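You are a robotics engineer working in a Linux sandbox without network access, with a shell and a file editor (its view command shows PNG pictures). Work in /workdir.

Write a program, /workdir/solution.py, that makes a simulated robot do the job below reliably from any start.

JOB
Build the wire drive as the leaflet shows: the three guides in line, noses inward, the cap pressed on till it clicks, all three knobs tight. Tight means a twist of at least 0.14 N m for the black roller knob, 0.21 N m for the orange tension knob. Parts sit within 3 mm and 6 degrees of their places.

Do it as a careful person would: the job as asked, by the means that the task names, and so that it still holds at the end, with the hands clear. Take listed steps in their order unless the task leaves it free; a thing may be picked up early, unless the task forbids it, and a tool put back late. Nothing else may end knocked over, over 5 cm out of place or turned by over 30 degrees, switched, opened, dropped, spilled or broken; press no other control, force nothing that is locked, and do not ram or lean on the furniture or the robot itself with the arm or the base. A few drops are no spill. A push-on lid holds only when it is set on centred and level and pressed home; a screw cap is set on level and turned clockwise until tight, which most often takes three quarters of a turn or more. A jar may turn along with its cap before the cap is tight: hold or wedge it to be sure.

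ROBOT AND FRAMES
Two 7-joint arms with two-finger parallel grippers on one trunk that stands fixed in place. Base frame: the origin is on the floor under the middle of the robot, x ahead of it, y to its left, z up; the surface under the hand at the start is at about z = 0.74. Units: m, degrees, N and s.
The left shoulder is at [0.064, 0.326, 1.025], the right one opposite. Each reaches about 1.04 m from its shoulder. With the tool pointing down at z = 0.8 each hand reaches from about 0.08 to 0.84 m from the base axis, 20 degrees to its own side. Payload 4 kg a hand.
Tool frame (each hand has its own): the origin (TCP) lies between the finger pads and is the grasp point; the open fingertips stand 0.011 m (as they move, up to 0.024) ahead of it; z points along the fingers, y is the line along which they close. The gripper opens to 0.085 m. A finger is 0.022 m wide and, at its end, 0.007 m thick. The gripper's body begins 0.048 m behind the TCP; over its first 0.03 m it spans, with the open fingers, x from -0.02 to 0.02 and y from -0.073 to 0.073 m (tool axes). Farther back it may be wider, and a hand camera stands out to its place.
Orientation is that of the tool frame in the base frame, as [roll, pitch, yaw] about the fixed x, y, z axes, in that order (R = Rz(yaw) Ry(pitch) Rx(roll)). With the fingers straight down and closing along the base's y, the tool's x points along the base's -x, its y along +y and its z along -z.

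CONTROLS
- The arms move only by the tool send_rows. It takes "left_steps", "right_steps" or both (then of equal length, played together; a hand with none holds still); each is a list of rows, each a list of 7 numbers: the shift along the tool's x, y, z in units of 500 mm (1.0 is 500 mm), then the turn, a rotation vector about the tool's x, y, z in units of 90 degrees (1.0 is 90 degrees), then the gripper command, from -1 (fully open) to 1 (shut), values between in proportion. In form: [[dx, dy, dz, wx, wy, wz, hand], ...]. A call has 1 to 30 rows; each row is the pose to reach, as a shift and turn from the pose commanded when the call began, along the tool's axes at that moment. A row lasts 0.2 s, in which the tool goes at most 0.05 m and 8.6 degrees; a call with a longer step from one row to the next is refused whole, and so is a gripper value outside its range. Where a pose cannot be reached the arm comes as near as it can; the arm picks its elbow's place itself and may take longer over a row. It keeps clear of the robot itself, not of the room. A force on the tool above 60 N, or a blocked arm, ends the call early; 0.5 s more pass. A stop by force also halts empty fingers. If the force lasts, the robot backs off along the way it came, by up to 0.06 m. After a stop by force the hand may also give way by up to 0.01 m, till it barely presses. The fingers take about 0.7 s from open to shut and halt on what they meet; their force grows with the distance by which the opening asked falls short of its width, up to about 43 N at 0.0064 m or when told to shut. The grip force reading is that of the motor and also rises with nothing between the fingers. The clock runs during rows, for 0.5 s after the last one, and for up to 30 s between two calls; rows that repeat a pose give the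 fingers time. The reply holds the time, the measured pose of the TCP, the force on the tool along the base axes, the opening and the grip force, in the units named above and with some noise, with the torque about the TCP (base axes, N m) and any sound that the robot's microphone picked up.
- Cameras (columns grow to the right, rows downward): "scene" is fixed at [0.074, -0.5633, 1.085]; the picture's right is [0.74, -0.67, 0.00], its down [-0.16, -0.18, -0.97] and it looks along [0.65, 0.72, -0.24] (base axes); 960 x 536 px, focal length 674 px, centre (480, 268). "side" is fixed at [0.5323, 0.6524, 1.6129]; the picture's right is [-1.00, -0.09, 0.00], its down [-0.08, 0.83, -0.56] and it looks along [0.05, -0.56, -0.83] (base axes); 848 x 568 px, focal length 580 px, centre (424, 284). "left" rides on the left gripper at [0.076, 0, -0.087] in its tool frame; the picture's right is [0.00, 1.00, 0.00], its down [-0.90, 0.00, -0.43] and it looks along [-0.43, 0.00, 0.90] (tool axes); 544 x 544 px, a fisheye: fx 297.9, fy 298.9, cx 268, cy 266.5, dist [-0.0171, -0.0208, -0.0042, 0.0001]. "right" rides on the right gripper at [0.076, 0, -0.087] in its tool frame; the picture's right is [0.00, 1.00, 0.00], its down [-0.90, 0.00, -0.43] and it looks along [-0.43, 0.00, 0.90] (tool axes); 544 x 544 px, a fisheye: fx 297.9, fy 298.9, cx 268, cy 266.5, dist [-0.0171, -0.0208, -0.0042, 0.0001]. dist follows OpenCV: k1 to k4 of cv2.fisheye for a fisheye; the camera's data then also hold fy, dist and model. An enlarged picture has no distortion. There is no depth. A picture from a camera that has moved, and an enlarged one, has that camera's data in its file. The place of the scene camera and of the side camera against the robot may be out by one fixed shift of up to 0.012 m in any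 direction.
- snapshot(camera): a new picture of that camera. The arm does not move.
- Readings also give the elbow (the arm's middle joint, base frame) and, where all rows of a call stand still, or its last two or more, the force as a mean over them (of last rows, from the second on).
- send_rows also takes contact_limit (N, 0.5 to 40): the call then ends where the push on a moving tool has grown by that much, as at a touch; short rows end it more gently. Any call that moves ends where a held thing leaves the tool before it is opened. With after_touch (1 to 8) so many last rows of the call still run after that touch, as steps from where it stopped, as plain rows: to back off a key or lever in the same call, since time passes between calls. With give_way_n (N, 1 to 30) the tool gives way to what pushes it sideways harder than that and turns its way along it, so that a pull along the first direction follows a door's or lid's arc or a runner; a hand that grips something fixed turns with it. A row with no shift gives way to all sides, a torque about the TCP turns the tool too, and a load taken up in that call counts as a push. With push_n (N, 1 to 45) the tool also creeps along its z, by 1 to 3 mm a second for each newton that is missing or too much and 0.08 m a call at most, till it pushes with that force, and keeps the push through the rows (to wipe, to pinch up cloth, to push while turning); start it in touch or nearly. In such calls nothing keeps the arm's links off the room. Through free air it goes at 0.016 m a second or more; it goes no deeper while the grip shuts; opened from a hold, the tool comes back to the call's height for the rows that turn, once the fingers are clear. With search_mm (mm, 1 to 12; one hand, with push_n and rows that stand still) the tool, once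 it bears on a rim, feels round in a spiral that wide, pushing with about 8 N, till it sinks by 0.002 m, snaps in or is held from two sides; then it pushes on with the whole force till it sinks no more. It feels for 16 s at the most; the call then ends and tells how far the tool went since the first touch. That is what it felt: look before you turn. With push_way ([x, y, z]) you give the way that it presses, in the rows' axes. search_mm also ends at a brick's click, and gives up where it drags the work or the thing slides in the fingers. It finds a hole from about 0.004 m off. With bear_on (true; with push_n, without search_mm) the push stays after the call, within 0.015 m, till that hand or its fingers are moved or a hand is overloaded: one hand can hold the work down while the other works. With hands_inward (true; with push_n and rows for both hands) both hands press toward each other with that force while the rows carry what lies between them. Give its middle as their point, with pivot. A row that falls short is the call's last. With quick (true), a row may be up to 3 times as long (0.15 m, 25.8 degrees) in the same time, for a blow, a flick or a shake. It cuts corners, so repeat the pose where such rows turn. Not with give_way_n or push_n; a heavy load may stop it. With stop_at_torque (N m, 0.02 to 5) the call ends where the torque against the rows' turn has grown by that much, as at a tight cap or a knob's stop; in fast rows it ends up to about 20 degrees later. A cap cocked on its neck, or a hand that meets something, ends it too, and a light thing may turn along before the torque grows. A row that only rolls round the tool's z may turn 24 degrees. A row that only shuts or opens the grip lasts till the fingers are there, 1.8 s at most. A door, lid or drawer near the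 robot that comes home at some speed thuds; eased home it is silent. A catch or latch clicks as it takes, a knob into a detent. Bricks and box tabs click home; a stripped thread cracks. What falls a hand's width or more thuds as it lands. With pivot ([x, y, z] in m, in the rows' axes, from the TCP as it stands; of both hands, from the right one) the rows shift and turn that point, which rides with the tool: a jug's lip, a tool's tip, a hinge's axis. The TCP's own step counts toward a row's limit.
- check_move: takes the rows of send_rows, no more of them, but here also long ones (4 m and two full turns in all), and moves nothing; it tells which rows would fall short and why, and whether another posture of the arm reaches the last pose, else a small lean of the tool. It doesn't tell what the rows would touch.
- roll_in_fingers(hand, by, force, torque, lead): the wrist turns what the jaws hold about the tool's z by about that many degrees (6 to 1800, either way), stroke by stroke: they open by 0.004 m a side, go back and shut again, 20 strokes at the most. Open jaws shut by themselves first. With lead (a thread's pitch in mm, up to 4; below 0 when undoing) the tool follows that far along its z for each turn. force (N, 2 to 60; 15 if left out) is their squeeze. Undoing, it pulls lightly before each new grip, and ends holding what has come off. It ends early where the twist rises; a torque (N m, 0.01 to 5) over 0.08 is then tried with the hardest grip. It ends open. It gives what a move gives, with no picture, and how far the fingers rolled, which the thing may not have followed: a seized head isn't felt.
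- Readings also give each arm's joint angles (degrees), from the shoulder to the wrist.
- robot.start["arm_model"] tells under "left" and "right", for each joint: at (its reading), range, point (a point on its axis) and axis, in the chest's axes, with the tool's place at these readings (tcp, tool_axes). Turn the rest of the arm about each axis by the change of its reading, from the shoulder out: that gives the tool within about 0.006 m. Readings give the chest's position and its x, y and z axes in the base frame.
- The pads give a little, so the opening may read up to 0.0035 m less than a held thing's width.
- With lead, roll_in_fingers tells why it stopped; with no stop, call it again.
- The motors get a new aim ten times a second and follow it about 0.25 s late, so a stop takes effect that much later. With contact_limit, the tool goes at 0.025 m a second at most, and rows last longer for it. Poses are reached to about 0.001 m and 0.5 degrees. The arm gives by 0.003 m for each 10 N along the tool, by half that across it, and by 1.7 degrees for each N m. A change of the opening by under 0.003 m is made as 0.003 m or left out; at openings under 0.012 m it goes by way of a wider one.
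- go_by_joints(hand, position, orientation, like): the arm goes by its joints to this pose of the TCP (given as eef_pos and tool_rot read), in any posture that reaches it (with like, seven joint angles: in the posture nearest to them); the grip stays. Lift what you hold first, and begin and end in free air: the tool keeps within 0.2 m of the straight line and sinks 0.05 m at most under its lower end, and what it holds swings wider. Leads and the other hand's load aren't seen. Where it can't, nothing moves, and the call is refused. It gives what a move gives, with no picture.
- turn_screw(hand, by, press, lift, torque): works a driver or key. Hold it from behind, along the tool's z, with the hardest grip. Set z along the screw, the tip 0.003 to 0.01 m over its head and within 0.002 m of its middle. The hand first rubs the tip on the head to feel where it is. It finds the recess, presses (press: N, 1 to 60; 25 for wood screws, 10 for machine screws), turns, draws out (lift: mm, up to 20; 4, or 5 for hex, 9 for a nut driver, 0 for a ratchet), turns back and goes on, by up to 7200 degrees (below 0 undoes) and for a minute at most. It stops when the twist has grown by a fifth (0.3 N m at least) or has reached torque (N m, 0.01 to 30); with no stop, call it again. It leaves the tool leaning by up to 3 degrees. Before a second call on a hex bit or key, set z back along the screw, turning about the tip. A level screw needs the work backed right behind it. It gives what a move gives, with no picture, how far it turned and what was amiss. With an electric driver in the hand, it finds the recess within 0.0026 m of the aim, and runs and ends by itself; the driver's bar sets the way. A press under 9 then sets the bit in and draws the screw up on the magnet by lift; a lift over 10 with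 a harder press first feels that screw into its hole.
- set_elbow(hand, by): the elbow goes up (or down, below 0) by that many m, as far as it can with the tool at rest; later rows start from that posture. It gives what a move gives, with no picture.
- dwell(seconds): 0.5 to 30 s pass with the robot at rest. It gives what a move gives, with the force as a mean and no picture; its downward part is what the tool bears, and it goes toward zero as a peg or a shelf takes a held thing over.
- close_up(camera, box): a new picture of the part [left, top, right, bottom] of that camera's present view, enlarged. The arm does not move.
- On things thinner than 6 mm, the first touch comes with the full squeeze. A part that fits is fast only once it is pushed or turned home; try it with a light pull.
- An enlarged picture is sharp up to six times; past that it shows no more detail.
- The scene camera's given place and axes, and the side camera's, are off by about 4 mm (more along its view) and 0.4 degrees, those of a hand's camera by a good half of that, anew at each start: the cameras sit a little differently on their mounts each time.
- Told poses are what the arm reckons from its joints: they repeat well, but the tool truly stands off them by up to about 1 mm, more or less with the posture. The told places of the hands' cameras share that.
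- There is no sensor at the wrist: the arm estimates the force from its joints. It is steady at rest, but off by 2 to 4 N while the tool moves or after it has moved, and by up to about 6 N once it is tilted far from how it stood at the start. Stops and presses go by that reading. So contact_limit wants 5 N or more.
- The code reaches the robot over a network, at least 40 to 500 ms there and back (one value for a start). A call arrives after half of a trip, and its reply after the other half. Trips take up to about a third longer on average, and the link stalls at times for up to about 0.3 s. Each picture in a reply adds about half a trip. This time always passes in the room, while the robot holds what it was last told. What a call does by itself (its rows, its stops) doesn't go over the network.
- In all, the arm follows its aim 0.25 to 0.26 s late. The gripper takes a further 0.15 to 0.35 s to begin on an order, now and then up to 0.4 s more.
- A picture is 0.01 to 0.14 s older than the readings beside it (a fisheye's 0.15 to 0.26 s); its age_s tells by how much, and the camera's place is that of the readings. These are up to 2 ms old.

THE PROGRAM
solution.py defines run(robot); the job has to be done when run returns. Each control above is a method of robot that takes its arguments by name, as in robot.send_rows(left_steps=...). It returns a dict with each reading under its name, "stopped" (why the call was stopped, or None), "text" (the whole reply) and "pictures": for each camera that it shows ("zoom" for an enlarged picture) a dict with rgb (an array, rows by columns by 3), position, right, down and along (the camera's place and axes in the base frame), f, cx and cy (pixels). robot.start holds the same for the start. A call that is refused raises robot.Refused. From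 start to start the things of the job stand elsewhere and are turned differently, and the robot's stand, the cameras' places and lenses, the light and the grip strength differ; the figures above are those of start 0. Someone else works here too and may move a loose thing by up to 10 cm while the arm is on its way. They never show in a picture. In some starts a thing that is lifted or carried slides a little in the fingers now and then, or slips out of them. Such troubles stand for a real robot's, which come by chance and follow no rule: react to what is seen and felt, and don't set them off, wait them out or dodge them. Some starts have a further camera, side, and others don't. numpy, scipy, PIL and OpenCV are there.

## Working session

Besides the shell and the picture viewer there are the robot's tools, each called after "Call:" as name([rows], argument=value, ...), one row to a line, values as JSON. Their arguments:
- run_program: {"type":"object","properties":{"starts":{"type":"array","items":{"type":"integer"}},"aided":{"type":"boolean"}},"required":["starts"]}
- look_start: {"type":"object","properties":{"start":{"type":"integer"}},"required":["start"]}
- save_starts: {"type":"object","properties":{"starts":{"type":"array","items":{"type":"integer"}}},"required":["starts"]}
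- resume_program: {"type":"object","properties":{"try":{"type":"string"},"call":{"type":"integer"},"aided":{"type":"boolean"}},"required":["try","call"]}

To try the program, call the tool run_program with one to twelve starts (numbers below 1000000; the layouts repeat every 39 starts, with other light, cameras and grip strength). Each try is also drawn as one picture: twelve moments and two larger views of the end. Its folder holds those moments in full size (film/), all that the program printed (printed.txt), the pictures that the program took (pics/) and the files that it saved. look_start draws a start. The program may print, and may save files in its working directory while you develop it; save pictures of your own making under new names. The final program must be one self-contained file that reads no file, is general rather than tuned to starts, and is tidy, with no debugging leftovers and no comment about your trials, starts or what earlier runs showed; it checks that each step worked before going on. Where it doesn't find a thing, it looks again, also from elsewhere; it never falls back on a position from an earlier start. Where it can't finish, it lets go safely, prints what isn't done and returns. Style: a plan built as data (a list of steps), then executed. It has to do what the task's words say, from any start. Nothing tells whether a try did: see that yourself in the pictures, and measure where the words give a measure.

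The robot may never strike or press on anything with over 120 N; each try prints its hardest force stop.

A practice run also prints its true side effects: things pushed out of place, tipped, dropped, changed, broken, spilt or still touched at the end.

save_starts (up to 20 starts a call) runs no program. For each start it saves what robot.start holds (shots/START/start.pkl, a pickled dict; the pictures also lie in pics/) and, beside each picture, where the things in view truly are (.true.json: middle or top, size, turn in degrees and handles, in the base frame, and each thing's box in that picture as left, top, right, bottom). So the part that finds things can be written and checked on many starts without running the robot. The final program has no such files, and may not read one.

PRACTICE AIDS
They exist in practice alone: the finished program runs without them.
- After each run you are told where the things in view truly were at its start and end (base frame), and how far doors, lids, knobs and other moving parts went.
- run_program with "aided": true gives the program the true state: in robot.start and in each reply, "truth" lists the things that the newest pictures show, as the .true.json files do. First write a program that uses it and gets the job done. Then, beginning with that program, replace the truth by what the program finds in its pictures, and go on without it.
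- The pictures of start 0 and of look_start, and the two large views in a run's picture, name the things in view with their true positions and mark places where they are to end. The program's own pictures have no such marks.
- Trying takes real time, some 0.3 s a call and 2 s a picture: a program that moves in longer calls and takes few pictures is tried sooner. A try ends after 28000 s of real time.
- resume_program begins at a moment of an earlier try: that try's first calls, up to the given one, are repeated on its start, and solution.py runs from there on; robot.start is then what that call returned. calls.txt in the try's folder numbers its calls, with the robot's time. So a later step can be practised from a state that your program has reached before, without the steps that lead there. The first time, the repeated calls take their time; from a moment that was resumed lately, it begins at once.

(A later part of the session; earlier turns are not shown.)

```bash
cd /workdir && cut -c1-230 runs/013_start3/log.txt | head -150
```

```text
[1 4s]   call go_by_joints heard None None {} [ 441.7  316.9 1093. ] [  0.5   9.7  -1.5  87.1   0.3  83.3 150. ] 
[10 19s]   base scan 0.07 [-2.49 -3.61 -0.04  0.    0.    3.66] v0010_base
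[10 19s]   base scan 0.61 [ 0.29 -2.47 -1.44  0.   -0.   -1.36] 
[11 19s]   identify [326.35 125.48] 340.0 [ 0.05 -0.23] none [(' inlet guide', 0.44, 179), ('outlet guide', 0.44, 179)] v0011_id
[12 19s]   identify [331.76  98.12] 136.0 [ 0.   -0.14] none [(' inlet guide', 0.42, 147), ('outlet guide', 0.42, 147)] v0012_id
[13 19s]   identify [401.69 -77.79] 844.0 [ 0.57 -0.53] NEW orange tension knob [('tension knob', 0.91, 115), ('outlet guide', 0.4, 173)] 
[14 19s]   identify [419.69 266.78] 544.0 [ 0.03 -0.14] NEW black roller knob [(' roller knob', 0.84, 165), ('centre guide', 0.29, 124)] 
[15 19s]   identify [475.49 428.38] 668.0 [ 0.03 -0.18] NEW black roller knob [(' roller knob', 0.85, 166), (' inlet guide', 0.3, 179)] 
[16 19s]   identify [561.08 235.14] 1020.0 [-0.02 -0.04] NEW black drive gear [('k drive gear', 0.58, 341), (' feed roller', 0.32, 317)] 
[17 19s]   identify [624.7  305.95] 940.0 [ 0.04 -0.19] NEW grooved feed roller [(' feed roller', 0.88, 324), ('ssure roller', 0.51, 380)] 
[18 19s]   identify [453.62 -93.78] 148.0 [ 0.26 -0.17] none [('ow shaft cap', 0.36, 97), ('tension knob', 0.23, 113)] v0018_id
[18 19s] SCAN ((570, 190),) 5 False
[24 34s]   identify [685.13 -17.53] 1112.0 [ 0.03 -0.09] NEW geared pressure roller [('ssure roller', 0.56, 381), (' feed roller', 0.47, 326)] 
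[25 34s]   identify [691.21 428.28] 1072.0 [ 0.03 -0.21] NEW grooved feed roller [(' feed roller', 0.91, 327), ('ssure roller', 0.54, 381)] 
[26 34s]   identify [705.49 312.12] 332.0 [ 0.04 -0.18] NEW white centre guide [('centre guide', 0.91, 124), (' inlet guide', 0.38, 199)] 
[27 34s]   identify [712.08 166.03] 736.0 [ 0.26 -0.87] NEW brass pinion [('brass pinion', 0.83, 139), ('centre guide', 0.43, 136)] 
[28 34s]   identify [719.5  100.44] 452.0 [ 0.17 -0.92] NEW yellow shaft cap [('ow shaft cap', 0.94, 96), ('centre guide', 0.39, 129)] 
[28 34s] SCAN ((800, 200),) 10 False
[33 45s]   identify [533.61 544.94] 968.0 [-0.01 -0.04] NEW black drive gear [('k drive gear', 0.51, 332), (' roller knob', 0.37, 165)] 
[34 45s]   identify [773.97 433.1 ] 232.0 [-0.1  -0.48] none [('ow shaft cap', 0.14, 92), ('tension knob', 0.13, 92)] v0034_id
[34 45s] SCAN ((800, 470),) 11 False
[39 53s]   identify [327.79 280.09] 264.0 [ 0.05 -0.26] none [('ow shaft cap', 0.09, 96), ('centre guide', 0.11, 125)] v0039_id
[39 53s] SCAN ((550, 470),) 11 False
[45 63s]   identify [326.4   5.3] 744.0 [ 0.05 -0.2 ] none [('centre guide', 0.31, 124), ('ow shaft cap', 0.28, 97)] v0045_id
[46 63s]   identify [ 361.16 -214.16] 1112.0 [-0.37  0.36] NEW blue inlet guide [(' inlet guide', 0.84, 189), (' roller knob', 0.23, 167)] 
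[47 63s]   identify [ 493.21 -107.55] 3248.0 [ 0.95 -0.19] NEW red pressure bridge [('ssure bridge', 0.87, 550), ('outlet guide', 0.4, 195)] 
[48 63s]   identify [ 547.22 -197.71] 684.0 [ 0.13 -0.77] NEW brass outlet guide [('outlet guide', 0.8, 184), ('centre guide', 0.37, 144)] 
[48 63s] SCAN ((570, -50),) 14 False
[52 74s]   identify [802.25  18.56] 228.0 [ 0.05 -0.13] none [(' inlet guide', 0.38, 193), ('outlet guide', 0.38, 193)] v0052_id
[52 74s] SCAN ((760, -50),) 14 False
[60 87s]   identify [ 519.17 -335.69] 1552.0 [ 0.08 -0.12] NEW geared pressure roller [('ssure roller', 0.73, 384), (' feed roller', 0.3, 326)] 
[60 87s] SCAN ((790, -320),) 15 True
[63 95s] SCAN ((550, -320),) 15 True
[67 103s]   base calibrate 0.49 [-5.17  3.2   1.25 -0.    0.    0.28] v0067_base
[72 111s]   base calibrate 0.78 [ 0.78  4.7   3.98 -0.    0.   -0.42] 
[75 113s]   base calibrate 0.43 [-0.94  5.15  1.32 -0.    0.    1.17] v0075_base
[79 120s]   base calibrate 0.6 [ 0.17  0.56  2.25  0.    0.   -0.54] 
[79 120s] CAL right [-4.29  0.58  4.39  0.01  0.2  -0.07]
[88 136s]   base calibrate 0.73 [-0.61 -0.57  0.34 -0.    0.    0.3 ] 
[92 143s]   base calibrate 0.75 [-0.31 -2.42  0.16  0.    0.    0.32] 
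[95 146s]   base calibrate 0.74 [-0.47 -2.38 -0.03  0.    0.    0.33] 
[99 152s]   base calibrate 0.71 [ 1.37 -1.76 -0.1   0.    0.    0.49] 
[99 152s] CAL left [ 0.05 -1.46  0.23 -0.12 -0.01  0.11]
[99 152s] TAKE brass pinion [711.28 165.03] 0.82 left 0 Grip(heading=0, width=27, tips=2.5) rolls 114.66 94.43
[102 157s]   take brass pinion 0.87 139 [-0.4   1.4  -0.14  0.    0.   -0.13] v0102_take
[104 161s]   move {'contact_limit': 8} [-0.28 -0.03 -0.79  0.25 -0.26  0.08] [-0.4  0.6  2.2] 
[110 166s]   take brass pinion 0.77 132 [ 0.24 -0.11 -0.2   0.    0.   -0.1 ] v0110_take
[110 166s]   gripped 27.0 20.5 [ 0.37 -0.12  0.63 -0.08  0.34  0.1 ] ('true', array([-0.23,  1.24, 21.61]), 0)
[114 171s]   base sight_base 0.74 [ 0.11 -0.11 -0.26  0.    0.    0.05] v0114_base
[115 171s]   slid-fit [-0.2   0.02  0.18  0.07 -0.16  0.01] 0.74 27.0 v0115_slid ('true', array([-0.69, -0.16, 21.8 ]), 1)
[115 171s]   slid 0.05
[121 180s]   move {'contact_limit': 10} [ 0.43  1.06  3.68 -0.2   0.01 -0.17] [0.3 1.2 2.3] stopped in row 13 (left hand): the force on the tool changed
[122 180s]   slid-fit [-0.15  0.01  0.16  0.1   0.12  0.05] 0.62 27.0 v0122_slid ('true', array([-0.75,  0.88, 21.91]), 0)
[122 180s]   slid 0.06
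[125 184s]   check_seat brass pinion 0.73 120 [-0.52 -0.5   0.09 -0.    0.   -0.2 ] v0125_check_seat
[125 184s] TAKE white centre guide [706.76 309.09] 0.64 left 0 Grip(heading=90, width=14, tips=13) rolls 111.63 0.59
[128 189s]   take white centre guide 0.87 123 [ 0.97  1.48 -0.04 -0.    0.   -0.55] v0128_take
[130 192s]   move {'contact_limit': 8} [-0.53  0.13 -0.36 -0.19 -0.07 -0.03] [-0.2 -1.1  1.7] 
[136 198s]   take white centre guide 0.69 123 [-0.09  0.6  -0.03  0.   -0.   -0.69] v0136_take
[136 198s]   gripped 14.1 20.3 [-0.45  0.07  0.35  0.05  0.23  0.69] ('true', array([ 0.13,  1.08, 22.5 ]), 0)
[140 206s]   base sight_base 0.75 [-0.1   0.13 -0.09  0.    0.   -0.14] v0140_base
[141 206s]   slid-fit [-0.33  0.03  0.61  0.12  0.04 -0.08] 0.76 14.1 v0141_slid ('true', array([-0.21, -0.43, 22.8 ]), 0)
[141 206s]   slid 0.09
[147 214s]   move {'contact_limit': 10} [ 0.3   0.06  3.64  0.01 -0.07  0.38] [-0.4 -0.4  7.8] 
[148 214s]   slid-fit [-0.51 -0.14  0.87  0.56 -0.17  0.21] 0.68 14.1 v0148_slid ('true', array([ 0.51, -1.19, 22.5 ]), 0)
[148 214s]   slid 0.18
[151 218s]   check_seat white centre guide 0.79 123 [-0.4   0.31 -0.05  0.    0.    1.09] v0151_check_seat
[151 218s] TAKE yellow shaft cap [719.15 100.24] 0.14 left 0 Grip(heading=0, width=18, tips=4) rolls -20.78 -25.66
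[155 223s]   take yellow shaft cap 0.93 96 [-0.03 -1.01 -0.12 -0.   -0.    0.  ] v0155_take
[157 227s]   move {'contact_limit': 8} [ 0.17  0.17 -0.27 -0.03  0.28  0.4 ] [0.5 0.7 0.2] 
[162 231s]   take yellow shaft cap 0.62 84 [ 0.75 -0.34 -0.02  0.   -0.    0.  ] v0162_take
[162 231s]   gripped 17.9 21.1 [-0.12  0.67  0.01  0.26  0.2  -0.  ] ('true', array([-1.19, -1.1 , 20.1 ]), 0)
[166 236s]   base sight_base 0.75 [-0.09  0.07  0.37  0.   -0.   -0.  ] v0166_base
[167 236s]   slid-fit [-1.1   0.03  1.16  0.02 -0.82 -0.  ] 0.88 17.5 v0167_slid ('true', array([-1.51, -0.91, 19.8 ]), 0)
[167 236s]   slid 0.17
[173 243s]   move {'contact_limit': 10} [ 0.98 -1.11  1.69 -0.63 -0.28 -0.22] [ 0.8 -1.5  3.5] 
[174 243s]   slid-fit [-0.94  0.05  1.01 -0.05 -0.62 -0.  ] 0.88 17.5 v0174_slid ('true', array([-1.18, -1.24, 20.49]), 1)
[174 243s]   slid 0.15
[177 247s]   check_seat yellow shaft cap 0.91 95 [-0.51  0.17 -0.04  0.    0.   -0.  ] v0177_check_seat
[181 251s]   base sight_base 0.74 [-0.13 -0.26  0.3   0.   -0.   -0.06] v0181_base
[181 251s] REACH press left 0 0.0
[184 258s]   call send_rows heard snap None {} [507.4  44.6 867. ] [35.  39.3  4.2 84.3 -3.1 56.1 28.4] 
[184 258s]   move {'contact_limit': 34} [ 0.48 -0.25 14.09 -0.12 -0.43 -0.16] [-4.2  1.4 24.6] 
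[185 260s] TAKE black drive gear [559.42 236.17] 0.08 left 0 Grip(heading=0, width=22, tips=12.5) rolls -21.55 -15.26
[191 266s]   take black drive gear 0.52 343 [ 1.65 -0.76 -0.24 -0.   -0.   -0.23] v0191_take
[193 270s]   move {'contact_limit': 8} [-0.37  0.58  0.43 -0.16 -0.25  0.22] [ 0.1 -0.7 -0.6] 
[197 273s]   take black drive gear 0.58 264 [-0.09 -0.28 -0.32 -0.   -0.   -0.08] v0197_take
[197 273s]   gripped 22.0 20.3 [ 0.29  0.2  -0.04 -0.2   0.    0.08] ('true', array([-0.85, -1.32, 25.1 ]), 0)
[201 278s]   base sight_base 0.71 [-0.01  0.39 -0.28  0.    0.    0.01] v0201_base
[202 278s]   slid-fit [-0.14  0.02  0.16  0.05  0.04  0.07] 0.58 22.0 v0202_slid ('true', array([-0.97, -0.69, 25.9 ]), 0)
[202 278s]   slid 0.06
[208 288s]   move {'contact_limit': 10} [ 0.78 -0.97  3.06 -0.45 -0.16 -0.06] [-0.4 -1.8  5.9] 
[209 288s]   slid-fit [-0.36  0.    0.2   0.17 -0.47 -0.66] 0.53 22.0 v0209_slid ('true', array([-0.96, -0.92, 25.19]), 0)
[209 288s]   slid 0.18
[212 292s]   check_seat black drive gear 0.6 340 [-0.15 -0.03 -0.17 -0.   -0.    0.59] v0212_check_seat
[212 292s] TAKE black drive gear [529.5  548.11] 0.06 left 0 Grip(heading=0, width=22, tips=12.5) rolls -15.41 -6.58
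[217 299s]   take black drive gear 0.61 343 [ 0.47  2.73 -0.35  0.   -0.   -0.29] v0217_take
[219 303s]   move {'contact_limit': 8} [-0.17  0.36 -1.09  0.03 -0.2  -0.12] [-2.4 -0.7  2.6] 
[225 308s]   take black drive gear 0.67 247 [-0.35 -0.42 -0.29  0.   -0.   -0.38] v0225_take
[225 308s]   gripped 21.7 20.9 [ 0.39 -0.35  0.24 -0.1   0.05  0.38] ('true', array([-1.49, -1.34, 25.39]), 0)
[229 315s]   base sight_base 0.76 [ 0.04 -0.45 -0.09  0.   -0.    0.08] v0229_base
[230 315s]   slid-fit [ 0.55  0.24  2.15 -0.59  0.61  1.26] 0.52 21.3 v0230_slid ('true', array([-1.83, -1.1 , 27.7 ]), 0)
[230 315s]   slid 1.74
[230 315s] PRINT black drive gear: it has slid in the fingers
[230 315s] RECOVER [540.9  45.  913.7] 21.3
[231 316s] SET DOWN [ 450.51 -200.11  776.69]
[234 324s]   move {'contact_limit': 8} [ 0.19 -0.39  4.11 -0.34 -0.03  0.01] [-2.5  1.8  4.4] 
[236 328s] TAKE black drive gear [ 450.2  -200.61] 0.01 left 0 Grip(heading=0, width=22, tips=12.5) rolls -6.31 -6.47
[241 332s]   take black drive gear 0.55 343 [-0.25  0.59 -0.35 -0.   -0.   -2.33] v0241_take
[243 336s]   move {'contact_limit': 8} [-0.06 -0.28  0.04  0.    0.   -0.08] [-0.7  0.8  1.7] 
[249 342s]   take black drive gear 0.59 255 [ 0.09 -0.82 -0.35 -0.   -0.   -0.02] v0249_take
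[249 342s]   gripped 21.7 20.6 [ 0.28  0.73 -0.21  0.06 -0.03  0.02] ('true', array([ 0.51, -0.93, 24.9 ]), 0)
[253 347s]   base sight_base 0.75 [-0.07 -0.21 -0.16 -0.   -0.   -0.01] v0253_base
[254 347s]   slid-fit [ 0.08  0.1  -0.03 -0.25  0.15  0.03] 0.56 21.7 v0254_slid ('true', array([-1.37, -0.51, 25.5 ]), 0)
[254 347s]   slid 0.05
[260 356s]   move {'contact_limit': 10} [ 0.6  -0.57  3.41 -0.1   0.09 -0.36] [-1.2 -0.6  6. ] 
[261 356s]   slid-fit [-0.08  0.07  0.16 -0.15 -0.03  1.55] 0.49 21.3 v0261_slid ('true', array([-0.06, -1.75, 25.09]), 0)
[261 356s]   slid 0.39
[264 361s]   check_seat black drive gear 0.59 340 [-0.11  0.26 -0.07 -0.   -0.   -1.94] v0264_check_seat
[264 361s] TAKE grooved feed roller [689.7  430.15] 0.95 left 0 Grip(heading=0, width=38, tips=2.5) rolls 10.97 22.85
[267 366s]   take grooved feed roller 0.83 320 [ 2.83  1.28 -0.27 -0.   -0.    0.01] v0267_take
[269 370s]   move {'contact_limit': 8} [-0.13  0.27 -0.25 -0.03  0.09  0.18] [-0.7 -0.7  0.3] 
[275 375s]   take grooved feed roller 0.73 315 [ 1.29  0.1  -0.22 -0.    0.    0.  ] v0275_take
[275 375s]   gripped 37.6 20.6 [ 0.22  1.09 -0.13  0.35 -0.28 -0.  ] ('true', array([ 0.4 , -0.84, 18.8 ]), 0)
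[279 383s]   base sight_base 0.73 [ 0.15  0.97  0.08  0.    0.   -0.05] v0279_base
[280 383s]   slid-fit [-0.1   0.01  0.04 -0.07  2.35 -0.04] 0.73 37.6 v0280_slid ('true', array([-0.08, -0.09, 19.1 ]), 1)
[280 383s]   slid 0.47
[286 391s]   move {'contact_limit': 10} [ 0.67  0.1   3.43 -0.05 -0.37  0.11] [ 0.6 -0.9  7.1] 
[287 391s]   slid-fit [-0.09  0.   -0.03  0.01  2.01  0.  ] 0.77 37.6 v0287_slid ('true', array([ 0.14, -0.63, 19.  ]), 0)
[287 391s]   slid 0.44
[290 395s]   check_seat grooved feed roller 0.8 320 [-1.11  0.2  -0.39 -0.   -0.    0.01] v0290_check_seat
[290 395s] TAKE grooved feed roller [624.03 307.6 ] 1.01 left 0 Grip(heading=0, width=38, tips=2.5) rolls 22.28 -17.6
[293 400s]   take grooved feed roller 0.78 320 [ 2.91 -0.34 -0.12  0.    0.    0.  ] v0293_take
[295 404s]   move {'contact_limit': 8} [-0.24  0.24 -0.45  0.   -0.   -0.31] [-0.7  0.2  0.7] 
[299 408s]   take grooved feed roller 0.7 289 [ 0.32 -0.1  -0.19 -0.    0.    0.  ] v0299_take
[299 408s]   gripped 36.5 20.5 [ 0.22  0.22 -0.25  0.09  0.04 -0.  ] ('true', array([-0.58, -0.74, 18.7 ]), 0)
[303 414s]   base sight_base 0.77 [ 0.14 -0.76  0.36  0.   -0.    0.03] v0303_base
[304 414s]   slid-fit [-0.45  0.06  0.41  0.07 -0.65  0.01] 0.65 36.5 v0304_slid ('true', array([-1.15, -1.32, 19.01]), 0)
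[304 414s]   slid 0.1
[307 420s]   move {'contact_limit': 10} [ 0.98 -0.53  3.02 -0.06 -0.11 -0.01] [-1.5  0.8  5.1] 
[308 420s]   slid-fit [-0.49  0.01  0.47  0.2  -0.67  0.02] 0.77 36.5 v0308_slid ('true', array([-1.22, -0.87, 18.8 ]), 0)
[308 420s]   slid 0.09
[311 424s]   check_seat grooved feed roller 0.84 321 [-0.58  0.95 -0.49 -0.   -0.    0.01] v0311_check_seat
[311 424s] TAKE black roller knob [474.88 427.09] 0.11 left 0 Grip(heading=22.5, width=25.5, tips=12) rolls -14.48 70.29
[314 429s]   take black roller knob 0.84 161 [ 3.12  0.16 -0.09  0.    0.    0.04] v0314_take
[316 433s]   move {'contact_limit': 8} [ 0.1  -0.35  0.02 -0.3   0.11 -0.24] [-1.1 -1.6  0.8] 
[322 438s]   take black roller knob 0.82 161 [-0.22 -0.17 -0.3   0.    0.    0.09] v0322_take
[322 438s]   gripped 25.8 21.0 [ 0.45 -0.17  0.33  0.06  0.32 -0.09] ('true', array([-0.28, -1.07, 23.8 ]), 0)
[326 444s]   base sight_base 0.73 [-0.21  0.44 -0.91  0.    0.    0.14] v0326_base
[327 444s]   slid-fit [-0.17  0.    0.17 -0.04 -0.18 -0.01] 0.81 25.8 v0327_slid ('true', array([-0.24, -0.4 , 23.5 ]), 0)
```

View /workdir/runs/013_start3/film.png

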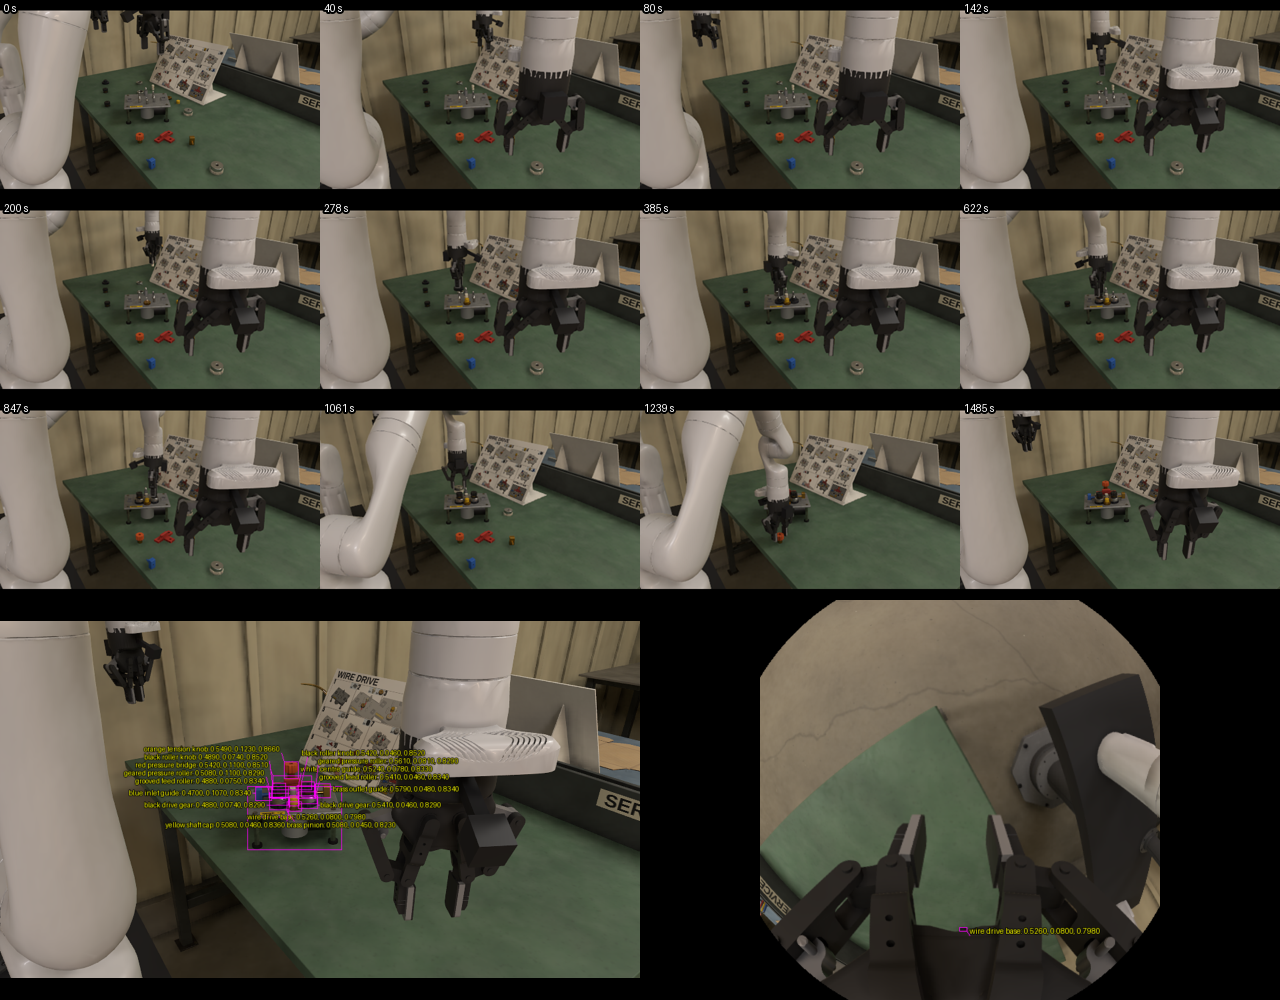

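```bash
cd /workdir && cut -c1-250 runs/013_start3/log.txt | sed -n 151,300p
```

```text
[327 444s]   slid 0.04
[333 451s]   move {'contact_limit': 10} [ 0.23 -0.17  4.69  0.1   0.1   0.24] [ 0.6 -0.6 11.1] 
[334 468s]   call send_rows heard None None {} [488.3  74.5 883. ] [ 44.   34.2  20.9  92.9 -14.9  53.3 -58.6] 0, -150.0]
the left tool went since the first touch: [-0.0002, 0.0007, -0.0004]
chest position: [-0.0003, -0.0001, 1.0249]
chest axes: [[1.0, 0.0, 0.0004], [0.0, 1.0, 0.0001], [-0.0004, -0.0001, 1.0]]
[335 469s]   move {'contact_limit': 10} [ 0.7   0.4   2.49 -0.01 -0.14 -0.  ] [-8.5  0.5 14.9] 
[336 469s]   slid-fit [-1.6   0.07 -0.46  0.03 -2.24  6.28] 0.72 25.1 v0336_slid ('true', array([-0.82, -0.25, 23.1 ]), 1)
[336 469s]   slid 1.71
[336 469s]   leeway [-170, 80]
[340 479s]   check_seat black roller knob 0.84 160 [ 0.09  0.21 -0.07  0.   -0.    5.04] v0340_check_seat
[345 488s]   base sight_base 0.73 [ 0.04 -0.02 -0.05  0.    0.    0.06] v0345_base
[345 488s] REACH screw left 0 0.1
[350 494s]   move {'contact_limit': 8} [ 0.21 -0.13  0.57 -0.09  0.05  0.18] [-0.7 -0.5  2. ] 
[351 559s]   call roll_in_fingers heard None None {'fingers rolled': 990.0, 'strokes': 6} [487.8  73.9 877.8] [ -0.3  47.8 -56.3  89.8  43.1  65.3 165.2] 
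[356 622s]   call roll_in_fingers heard None None {'fingers rolled': 720.0, 'strokes': 5} [488.4  73.7 877.5] [ -0.7  49.  -57.4  88.4  43.   67.  166.2] 
[358 664s]   call roll_in_fingers heard None the twist at the wrist rose to the torque asked for {'fingers rolled': 267.0, 'strokes': 4} [488.4  73.8 877.8] [  9.8  40.2 -35.1  89.6  26.2  58.3  88.5] 
[360 665s]   sight black roller knob 0.78 161 [ 0.33  0.7   0.09 -0.   -0.   -8.67] v0360_sight
[360 665s]   leeway [-45, 170]
[369 677s]   stroke (67.5, np.float64(0.26))
[370 677s]   sight black roller knob 0.73 161 [  0.78   0.37   0.14  -0.     0.   -16.24] v0370_sight
[371 689s]   call roll_in_fingers heard None the twist at the wrist rose to the torque asked for {'fingers rolled': 1.0, 'strokes': 2} [488.8  73.5 878. ] [  3.6  44.5 -47.4  88.7  35.4  62.7 129.7] 
[376 693s]   sight black roller knob 0.74 161 [  0.92   0.24   0.14  -0.     0.   -16.2 ] v0376_sight
[376 693s]   leeway [0, 170]
[385 706s]   stroke (67.5, np.float64(0.28))
[386 706s]   sight black roller knob 0.75 161 [  0.71   0.37   0.15  -0.     0.   -16.25] v0386_sight
[386 706s] PRINT black roller knob: held a twist of 0.28 N m
[387 708s] TAKE black roller knob [418.63 266.46] 0.3 left 0 Grip(heading=22.5, width=25.5, tips=12) rolls -118.55 70.15
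[388 710s]   call set_elbow heard None None {} [487.4  73.3 902.9] [ 21.4  34.5 -15.5  87.8  10.6  59.2 149.4] 
[391 714s]   take black roller knob 0.83 161 [0.37 0.36 0.1  0.   0.   0.17] v0391_take
[393 718s]   move {'contact_limit': 8} [-0.19 -0.63 -0.1   0.12  0.16 -0.07] [2.8 0.8 1.1] 
[399 723s]   take black roller knob 0.72 161 [ 0.08  0.38  0.13 -0.   -0.    0.28] v0399_take
[399 723s]   gripped 25.8 20.8 [ 0.46 -0.22 -0.8  -0.05  0.27 -0.28] ('true', array([-2.4 , -0.21, 23.1 ]), 0)
[404 733s]   base sight_base 0.71 [-0.32 -0.31  0.24  0.    0.   -0.04] v0404_base
[405 733s]   slid-fit [-0.09  0.1   0.24 -0.17  0.58  0.17] 0.8 25.8 v0405_slid ('true', array([-0.22,  0.09, 23.  ]), 0)
[405 733s]   slid 0.14
[411 740s]   move {'contact_limit': 10} [ 0.79  0.15  4.98 -0.11 -0.3   0.  ] [4.2 1.7 7.3] 
[412 756s]   call send_rows heard None None {} [542.1  46.  880.5] [ 47.4  45.4  34.5  75.9 -27.8  67.8 -48.4] 280.0, -140.0]
the left tool went since the first touch: [0.0006, 0.0003, -0.0019]
chest position: [-0.0, -0.0001, 1.0249]
chest axes: [[1.0, 0.0, 0.0001], [0.0, 1.0, 0.0001], [-0.0001, -0.0001, 1.0]]
[413 757s]   move {'contact_limit': 10} [ 0.   -0.1   2.88  0.06 -0.08  0.1 ] [ 1.7 -4.5  9.6] 
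[414 757s]   slid-fit [-0.54  0.26  0.76 -0.41  0.29 -4.56] 0.74 25.5 v0414_slid ('true', array([ 0.77, -0.18, 22.49]), 0)
[414 757s]   slid 0.86
[414 757s]   leeway [-170, 85]
[418 767s]   check_seat black roller knob 0.83 161 [-0.08  0.25 -0.14  0.   -0.   15.38] v0418_check_seat
[423 776s]   base sight_base 0.71 [ 0.41  0.13 -0.01  0.    0.    0.01] v0423_base
[423 776s] REACH screw left 0 0.1
[428 782s]   move {'contact_limit': 8} [ 0.35 -0.08  0.08 -0.07  0.32  0.22] [1.  0.4 1.8] 
[429 847s]   call roll_in_fingers heard None None {'fingers rolled': 980.0, 'strokes': 6} [540.5  45.4 876. ] [  7.5  51.5 -47.6  74.8  38.   70.1 163.5] 
[431 908s]   call roll_in_fingers heard None None {'fingers rolled': 720.0, 'strokes': 5} [541.6  44.4 874.1] [  7.1  52.1 -49.1  75.   39.8  70.2 162.6] 
[434 948s]   call roll_in_fingers heard None the twist at the wrist rose to the torque asked for {'fingers rolled': 271.0, 'strokes': 4} [541.2  45.1 874.8] [ 20.9  44.3 -18.   75.1  13.9  63.2  46.3] 
[436 950s]   sight black roller knob 0.8 159 [-0.56  0.35 -0.1   0.    0.    1.71] v0436_sight
[436 950s]   leeway [-95, 170]
[444 961s]   stroke (67.5, np.float64(0.25))
[445 961s]   sight black roller knob 0.78 161 [ 0.07  0.42 -0.01 -0.   -0.    1.86] v0445_sight
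[445 961s] PRINT black roller knob: held a twist of 0.25 N m
[446 962s] TAKE geared pressure roller [ 521.34 -335.7 ] 1.11 right 0 Grip(heading=0, width=38, tips=12.5) rolls -92.88 26.55
[453 973s]   call set_elbow heard None None {} [ 329.8 -478.9  999.8] [ 23.3   3.1  56.  113.7  -2.9  64.3 -84.8] 
[457 978s]   take geared pressure roller 0.54 368 [-0.04 -0.77 -0.4  -0.    0.   -0.26] v0457_take
[459 982s]   move {'contact_limit': 8} [ 0.49  0.17  0.01  0.   -0.    0.15] [-1.  -0.2 -0.4] 
[465 988s]   take geared pressure roller 0.61 352 [ 0.02  1.19 -0.83 -0.    0.    0.16] v0465_take
[465 988s]   gripped 37.6 20.5 [ 0.13 -0.99  1.29 -0.32  0.11 -0.16] ('true', array([-0.22, -0.84, 24.6 ]), 0)
[466 989s]   call send_rows heard None stopped in row 4 (right hand): the held thing left the tool; the commanded pose is now the measured one {} [ 520.2 -337.1  851.8] [ 22.5  36.7  36.  100.7 -26.6  51.5 -68.7] 
[466 989s] PRINT geared pressure roller: the right hand was stopped in row 4 (right hand): the held thing left the tool; the commanded pose is now the measured one
[466 989s] RECOVER [ 520.2 -337.1  851.8] 0.0
[473 1000s]   identify [ 526.22 -334.84] 1196.0 [ 0.05 -0.09] NEW geared pressure roller [('ssure roller', 0.46, 347), ('k drive gear', 0.47, 310)] 
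[473 1000s] SCAN (array([ 520.2, -337.1]),) 6 True
[473 1000s] TAKE geared pressure roller [ 525.73 -335.57] 0.16 right 0 Grip(heading=0, width=38, tips=12.5) rolls -2.39 26.55
[476 1007s]   take geared pressure roller 0.66 368 [ 0.16  0.09 -0.6  -0.   -0.   -0.34] v0476_take
[478 1011s]   move {'contact_limit': 8} [ 0.01 -0.52 -0.34  0.09 -0.11 -0.19] [-0.4  0.4  0.4] 
[484 1016s]   take geared pressure roller 0.62 350 [-0.57  0.07 -0.84 -0.   -0.   -0.61] v0484_take
[484 1016s]   gripped 37.6 20.4 [-0.03 -0.58  0.9   0.   -0.    0.61] ('true', array([-0.38,  1.22, 24.2 ]), 0)
[489 1024s]   base sight_base 0.78 [-0.6   1.05  0.34  0.    0.   -0.17] v0489_base
[490 1024s]   slid-fit [-0.13 -0.03  1.62  0.08 -0.16  0.95] 0.59 37.6 v0490_slid ('true', array([-1.21,  1.55, 26.4 ]), 0)
[490 1024s]   slid 0.99
[490 1024s] PRINT geared pressure roller: it has slid in the fingers
[490 1024s] RECOVER [506.9 108.6 911.4] 37.6
[491 1025s] SET DOWN [ 450.43 -199.62  776.04]
[496 1035s]   move {'contact_limit': 8} [-0.03  0.12  2.96  0.07 -0.21  0.29] [ 0.1 -1.   1.4] stopped in row 12 (right hand): the force on the tool change
[498 1038s] TAKE geared pressure roller [ 450.1  -199.84] 0.01 right 0 Grip(heading=0, width=38, tips=12.5) rolls 26.83 26.28
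[502 1043s]   take geared pressure roller 0.64 368 [ 0.5   0.07 -0.51  0.    0.   -4.86] v0502_take
[504 1046s]   move {'contact_limit': 8} [-0.61  0.47 -0.24 -0.   -0.   -0.13] [-0.2 -0.6  1. ] 
[510 1052s]   take geared pressure roller 0.71 344 [-0.68 -0.71 -0.83  0.   -0.    0.07] v0510_take
[510 1052s]   gripped 37.2 20.9 [ 0.13 -1.04  0.99  0.1   0.05 -0.07] ('true', array([-0.8 ,  0.59, 24.3 ]), 0)
[514 1058s]   base sight_base 0.78 [ 0.34  0.14  0.63  0.    0.   -0.06] v0514_base
[515 1058s]   slid-fit [-0.35  0.03  0.18  0.03 -0.38 -0.04] 0.71 37.2 v0515_slid ('true', array([-1.76,  0.87, 24.2 ]), 0)
[515 1058s]   slid 0.11
[521 1067s]   move {'contact_limit': 10} [ 0.26  0.42  1.9   0.18 -0.06  0.01] [ 0.1 -0.8  3.4] 
[522 1067s]   slid-fit [-0.22  0.02  0.17  0.07 -0.4   0.3 ] 0.57 36.5 v0522_slid ('true', array([-0.94,  0.95, 24.2 ]), 0)
[522 1067s]   slid 0.12
[525 1071s]   check_seat geared pressure roller 0.58 361 [-0.21  0.42 -0.38  0.   -0.   -4.71] v0525_check_seat
[525 1071s] TAKE geared pressure roller [688.15 -10.68] 0.28 right 0 Grip(heading=0, width=38, tips=12.5) rolls 24.59 13.32
[528 1076s]   take geared pressure roller 0.7 369 [-1.69  0.8  -0.64  0.   -0.   -0.59] v0528_take
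[530 1079s]   move {'contact_limit': 8} [ 0.54  0.07  0.12 -0.06 -0.08 -0.05] [ 0.  -0.6 -0.3] 
[536 1085s]   take geared pressure roller 0.69 344 [ 0.14  0.4  -0.6   0.   -0.   -0.8 ] v0536_take
[536 1085s]   gripped 37.2 20.7 [-0.28  0.35  1.16  0.08 -0.23  0.8 ] ('true', array([-0.41,  1.32, 24.7 ]), 0)
[540 1090s]   base sight_base 0.72 [ 0.34  0.14 -0.14  0.   -0.    0.05] v0540_base
[541 1090s]   slid-fit [-0.39  0.1   0.34 -0.22 -0.34 -0.15] 0.69 37.2 v0541_slid ('true', array([-0.51,  1.45, 24.4 ]), 0)
[541 1090s]   slid 0.09
[547 1099s]   move {'contact_limit': 10} [ 0.27  0.31  2.32  0.01 -0.11 -0.  ] [-1.7  0.   3.4] 
[548 1099s]   slid-fit [-0.23  0.08  0.11 -0.21 -0.22 -0.09] 0.59 37.2 v0548_slid ('true', array([ 0.09,  0.83, 24.6 ]), 0)
[548 1099s]   slid 0.09
[551 1103s]   check_seat geared pressure roller 0.55 360 [-0.08 -0.38 -0.3   0.   -0.    0.77] v0551_check_seat
[551 1103s] TAKE blue inlet guide [ 365.96 -213.35] 4.21 left 0 Grip(heading=0, width=14, tips=22.5) rolls 69.62 -89.64
[558 1119s]   take blue inlet guide 0.85 162 [-2.02  0.53 -0.02  0.   -0.   -0.14] v0558_take
[560 1123s]   move {'contact_limit': 8} [ 0.26 -1.19 -0.44 -0.2  -0.03  0.14] [-2.4  0.2  1.7] 
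[566 1128s]   take blue inlet guide 0.78 126 [ 1.01 -0.07 -0.09 -0.   -0.    0.35] v0566_take
[566 1128s]   gripped 14.1 20.8 [ 0.02  0.79  0.4   0.23 -0.24 -0.35] ('true', array([ 0.73, -9.14, 30.05]), 0)
[570 1136s]   base sight_base 0.58 [-0.   -0.9  -0.08 -0.   -0.    0.13] v0570_base
[571 1136s]   slid-fit [-0.43 -0.    0.93  0.08  0.65  0.09] 0.89 14.1 v0571_slid ('true', array([-0.43, -9.23, 31.09]), 0)
[571 1136s]   slid 0.14
[577 1143s]   move {'contact_limit': 10} [ 0.21 -0.63  2.63 -0.12  0.29 -0.29] [-1.7 -1.2  4.6] 
[578 1143s]   slid-fit [-0.85 -0.56  1.33  1.14  0.49  0.24] 0.74 14.1 v0578_slid ('true', array([-0.55, -9.59, 30.7 ]), 0)
[578 1143s]   slid 0.34
[581 1148s]   check_seat blue inlet guide 0.84 137 [-0.12 -0.28  0.05 -0.   -0.   -0.12] v0581_check_seat
[581 1148s] TAKE brass outlet guide [ 548.81 -190.21] 1.17 right 0 Grip(heading=90, width=18, tips=14) rolls 42.16 -63.32
[582 1150s]   call set_elbow heard None None {} [461.  111.3 922.5] [ 11.2  29.6 -25.9  94.6  14.7  59.1  76.9] 
[588 1161s]   take brass outlet guide 0.85 151 [ 0.45  1.57 -0.11 -0.    0.   -1.02] v0588_take
[590 1164s]   move {'contact_limit': 8} [-0.16 -0.86 -0.71  0.3   0.28  0.1 ] [-0.7 -0.4 -0.1] 
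[596 1169s]   take brass outlet guide 0.74 143 [-0.13 -0.35 -0.15 -0.    0.   -0.04] v0596_take
[596 1169s]   gripped 17.9 21.1 [-0.18  0.11  0.25 -0.27  0.28  0.04] ('true', array([-11.9 ,   0.9 ,  22.11]), 0)
[600 1176s]   base sight_base 0.8 [-0.2   0.69  0.19  0.   -0.   -0.22] v0600_base
[601 1176s]   slid-fit [-0.04  0.04  0.13 -0.01  0.91  0.03] 0.85 17.9 v0601_slid ('true', array([-9.39,  0.33, 22.02]), 1)
[601 1176s]   slid 0.3
[607 1184s]   move {'contact_limit': 10} [-0.73  0.53 11.5  -0.11 -0.24  0.05] [-0.1 -0.6  0.5] stopped in row 6 (right hand): the force on the tool changed
[608 1191s]   call send_rows heard None stopped in row 3 (right hand): it sank and bears again, or is held from two sides; the commanded pose is now the measured one {} [587.3  42.7 856.1] [ 45.3  55.   24.8  56.7 -21.4  70.2 -51.3] 0, 1.0249]
chest axes: [[1.0, 0.0, 0.0], [0.0, 1.0, 0.0], [0.0, 0.0, 1.0]]
stopped in row 3 (right hand): it sank and bears again, or is held from two sides; the commanded pose is now the measured one
[609 1192s]   move {'contact_limit': 10} [ 0.1  0.1  2.6  0.  -0.  -0. ] [-0.2 -1.5  2.3] 
[610 1192s]   slid-fit [-0.71  0.01  0.61  0.05  0.42 -0.07] 0.72 17.9 v0610_slid ('true', array([-10.21,  -0.1 ,  21.85]), 2)
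[610 1192s]   slid 0.4
[613 1196s]   check_seat brass outlet guide 0.8 125 [ 0.07  0.    0.02 -0.   -0.    0.62] v0613_check_seat
[613 1196s] TAKE red pressure bridge [489.41 -99.9 ] 0.9 right 0 Grip(heading=90, width=10.5, tips=10.5) rolls -13.79 109.79
[616 1200s]   take red pressure bridge 0.88 453 [ 0.02  1.53 -0.82  0.   -0.   -0.5 ] v0616_take
[618 1204s]   move {'contact_limit': 8} [-0.53  0.57  0.12  0.17  0.15 -0.09] [ 0.1 -1.7 -0.4] 
[623 1209s]   take red pressure bridge 0.88 319 [-0.04 -0.1  -0.85  0.   -0.    0.19] v0623_take
[623 1209s]   gripped 9.9 20.9 [-0.15  0.03 -0.15 -0.2  -0.13 -0.19] ('true', array([ 0.48, 17.4 , 23.64]), 0)
[627 1217s]   base sight_base 0.78 [ 0.01  0.05 -0.3  -0.   -0.    0.15] v0627_base
[628 1217s]   slid-fit [-0.09 -0.11 -0.07  0.07  0.38  0.13] 0.81 9.9 v0628_slid ('true', array([-1.17, 16.21, 23.95]), 0)
[628 1217s]   slid 0.25
[634 1225s]   move {'contact_limit': 10} [-0.06  0.26  2.34  0.06 -0.28  0.13] [-0.8 -1.5  3.6] 
[635 1225s]   slid-fit [-0.09 -0.04 -0.21 -0.04  0.23  0.17] 0.75 9.9 v0635_slid ('true', array([-0.87, 16.56, 23.19]), 1)
[635 1225s]   slid 0.29
[638 1228s]   check_seat red pressure bridge 0.84 410 [ 0.39  0.42 -0.06  0.    0.   -0.19] v0638_check_seat
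[638 1228s] TAKE orange tension knob [402.25 -74.34] 0.38 right 0 Grip(heading=18, width=28.5, tips=18) rolls 66.84 72.99
[643 1235s]   take orange tension knob 0.95 92 [-2.36  0.58 -0.07  0.    0.   -0.3 ] v0643_take
[645 1238s]   move {'contact_limit': 8} [ 0.42 -0.64  0.65 -0.12  0.07  0.09] [-1.  -0.3 -0.5] 
[651 1243s]   take orange tension knob 0.89 104 [ 0.01  0.27 -0.18  0.    0.    0.31] v0651_take
[651 1243s]   gripped 28.9 21.3 [-0.05  0.18  0.72  0.13 -0.05 -0.31] ('true', array([-1.57,  0.8 , 25.1 ]), 0)
```

```bash
cd /workdir && grep -n -A22 'TAKE red' runs/013_start10/log.txt | cut -c1-250; ls runs/013_start10 | grep -v jpg; cat runs/013_start10/printed.txt | tail -5
```

```text
262:[574 1090s] TAKE red pressure bridge [ 566.39 -276.93] 0.97 right 0 Grip(heading=90, width=10.5, tips=10.5) rolls 24.68 132.07
263-[577 1096s]   take red pressure bridge 0.89 454 [-0.23  2.46  0.24 -0.    0.    0.02] v0577_take
264-[579 1099s]   move {'contact_limit': 8} [-0.16 -0.23 -0.6   0.21 -0.34  0.32] [0.9 1.1 0.4] 
265-[585 1104s]   take red pressure bridge 0.85 339 [0.52 0.01 0.11 0.   0.   0.11] v0585_take
266-[585 1104s]   gripped 10.1 34.4 [-0.23  0.08 -0.61  0.28  0.36 -0.12] ('true', array([  0.57, -16.79,  24.29]), 0)
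267-[587 1112s]   call send_rows heard None stopped in row 23 (right hand): the held thing left the tool; the commanded pose is now the measured one {} [547.6  71.5 913.4] [ 31.9  52.  -19.7  51.9  15.9  78.  123.8] 
268-[587 1112s] PRINT red pressure bridge: the right hand was stopped in row 23 (right hand): the held thing left the tool; the commanded pose is now the measured one
269-[587 1112s] RECOVER [547.6  71.5 913.4] 0.0
270-[596 1126s]   identify [601.97 188.89] 252.0 [-0.05 -0.57] none [('ow shaft cap', 0.12, 81), ('tension knob', 0.09, 79)] v0596_id
271-[596 1126s] SCAN (array([547.6,  71.5]),) 1 False
272-[603 1138s]   identify [ 525.94 -553.07] 972.0 [ 0.14 -0.2 ] none [('ow shaft cap', 0.08, 97), ('tension knob', 0.05, 113)] v0603_id
273-[604 1138s]   identify [ 586.67 -556.44] 360.0 [ 0.15 -0.2 ] none [('ow shaft cap', 0.08, 97), ('tension knob', 0.06, 112)] v0604_id
274-[604 1138s] SCAN (array([ 566.39, -276.93]),) 1 False
275-[609 1145s] SCAN ((550, -320), 0) 1 False
276-[612 1149s] SCAN ((570, -50), 0) 1 False
277-[616 1153s]   identify [828.56 -76.44] 128.0 [ 0.07 -0.15] none [(' inlet guide', 0.41, 179), ('outlet guide', 0.41, 179)] v0616_id
278-[616 1153s] SCAN ((790, -320), 0) 1 False
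279-[621 1160s]   identify [831.97 -66.98] 260.0 [ 0.09 -0.13] NEW white centre guide [(' inlet guide', 0.5, 171), ('outlet guide', 0.5, 171)] 
280-[622 1160s]   identify [579.95 227.41] 164.0 [-0.06 -0.53] none [('ow shaft cap', 0.09, 97), ('tension knob', 0.02, 115)] v0622_id
281-[622 1160s] SCAN ((760, -50), 0) 2 False
282-[629 1174s]   identify [530.77 -45.39] 476.0 [ 0.56 -0.2 ] none [(' feed roller', 0.35, 250), ('centre guide', 0.4, 97)] v0629_id
283-[630 1174s]   identify [573.9  165.28] 156.0 [-0.05 -0.59] none [('tension knob', 0.05, 71), ('centre guide', 0.03, 77)] v0630_id
284-[631 1174s]   identify [601.83 192.26] 532.0 [-0.06 -0.58] none [('ow shaft cap', 0.09, 94), ('tension knob', 0.07, 92)] v0631_id
calls.txt
film
film.png
log.txt
pics
printed.txt
solution.py
[478] geared pressure roller: it has slid in the fingers
[481] geared pressure roller: the right hand was stopped in row 4 (right hand): the held thing left the tool; the commanded pose is now the measured one
[587] red pressure bridge: the right hand was stopped in row 23 (right hand): the held thing left the tool; the commanded pose is now the measured one
[803] Stopped: it is not to be seen. Not done: red pressure bridge, orange tension knob.
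real 832 cpu 171
```

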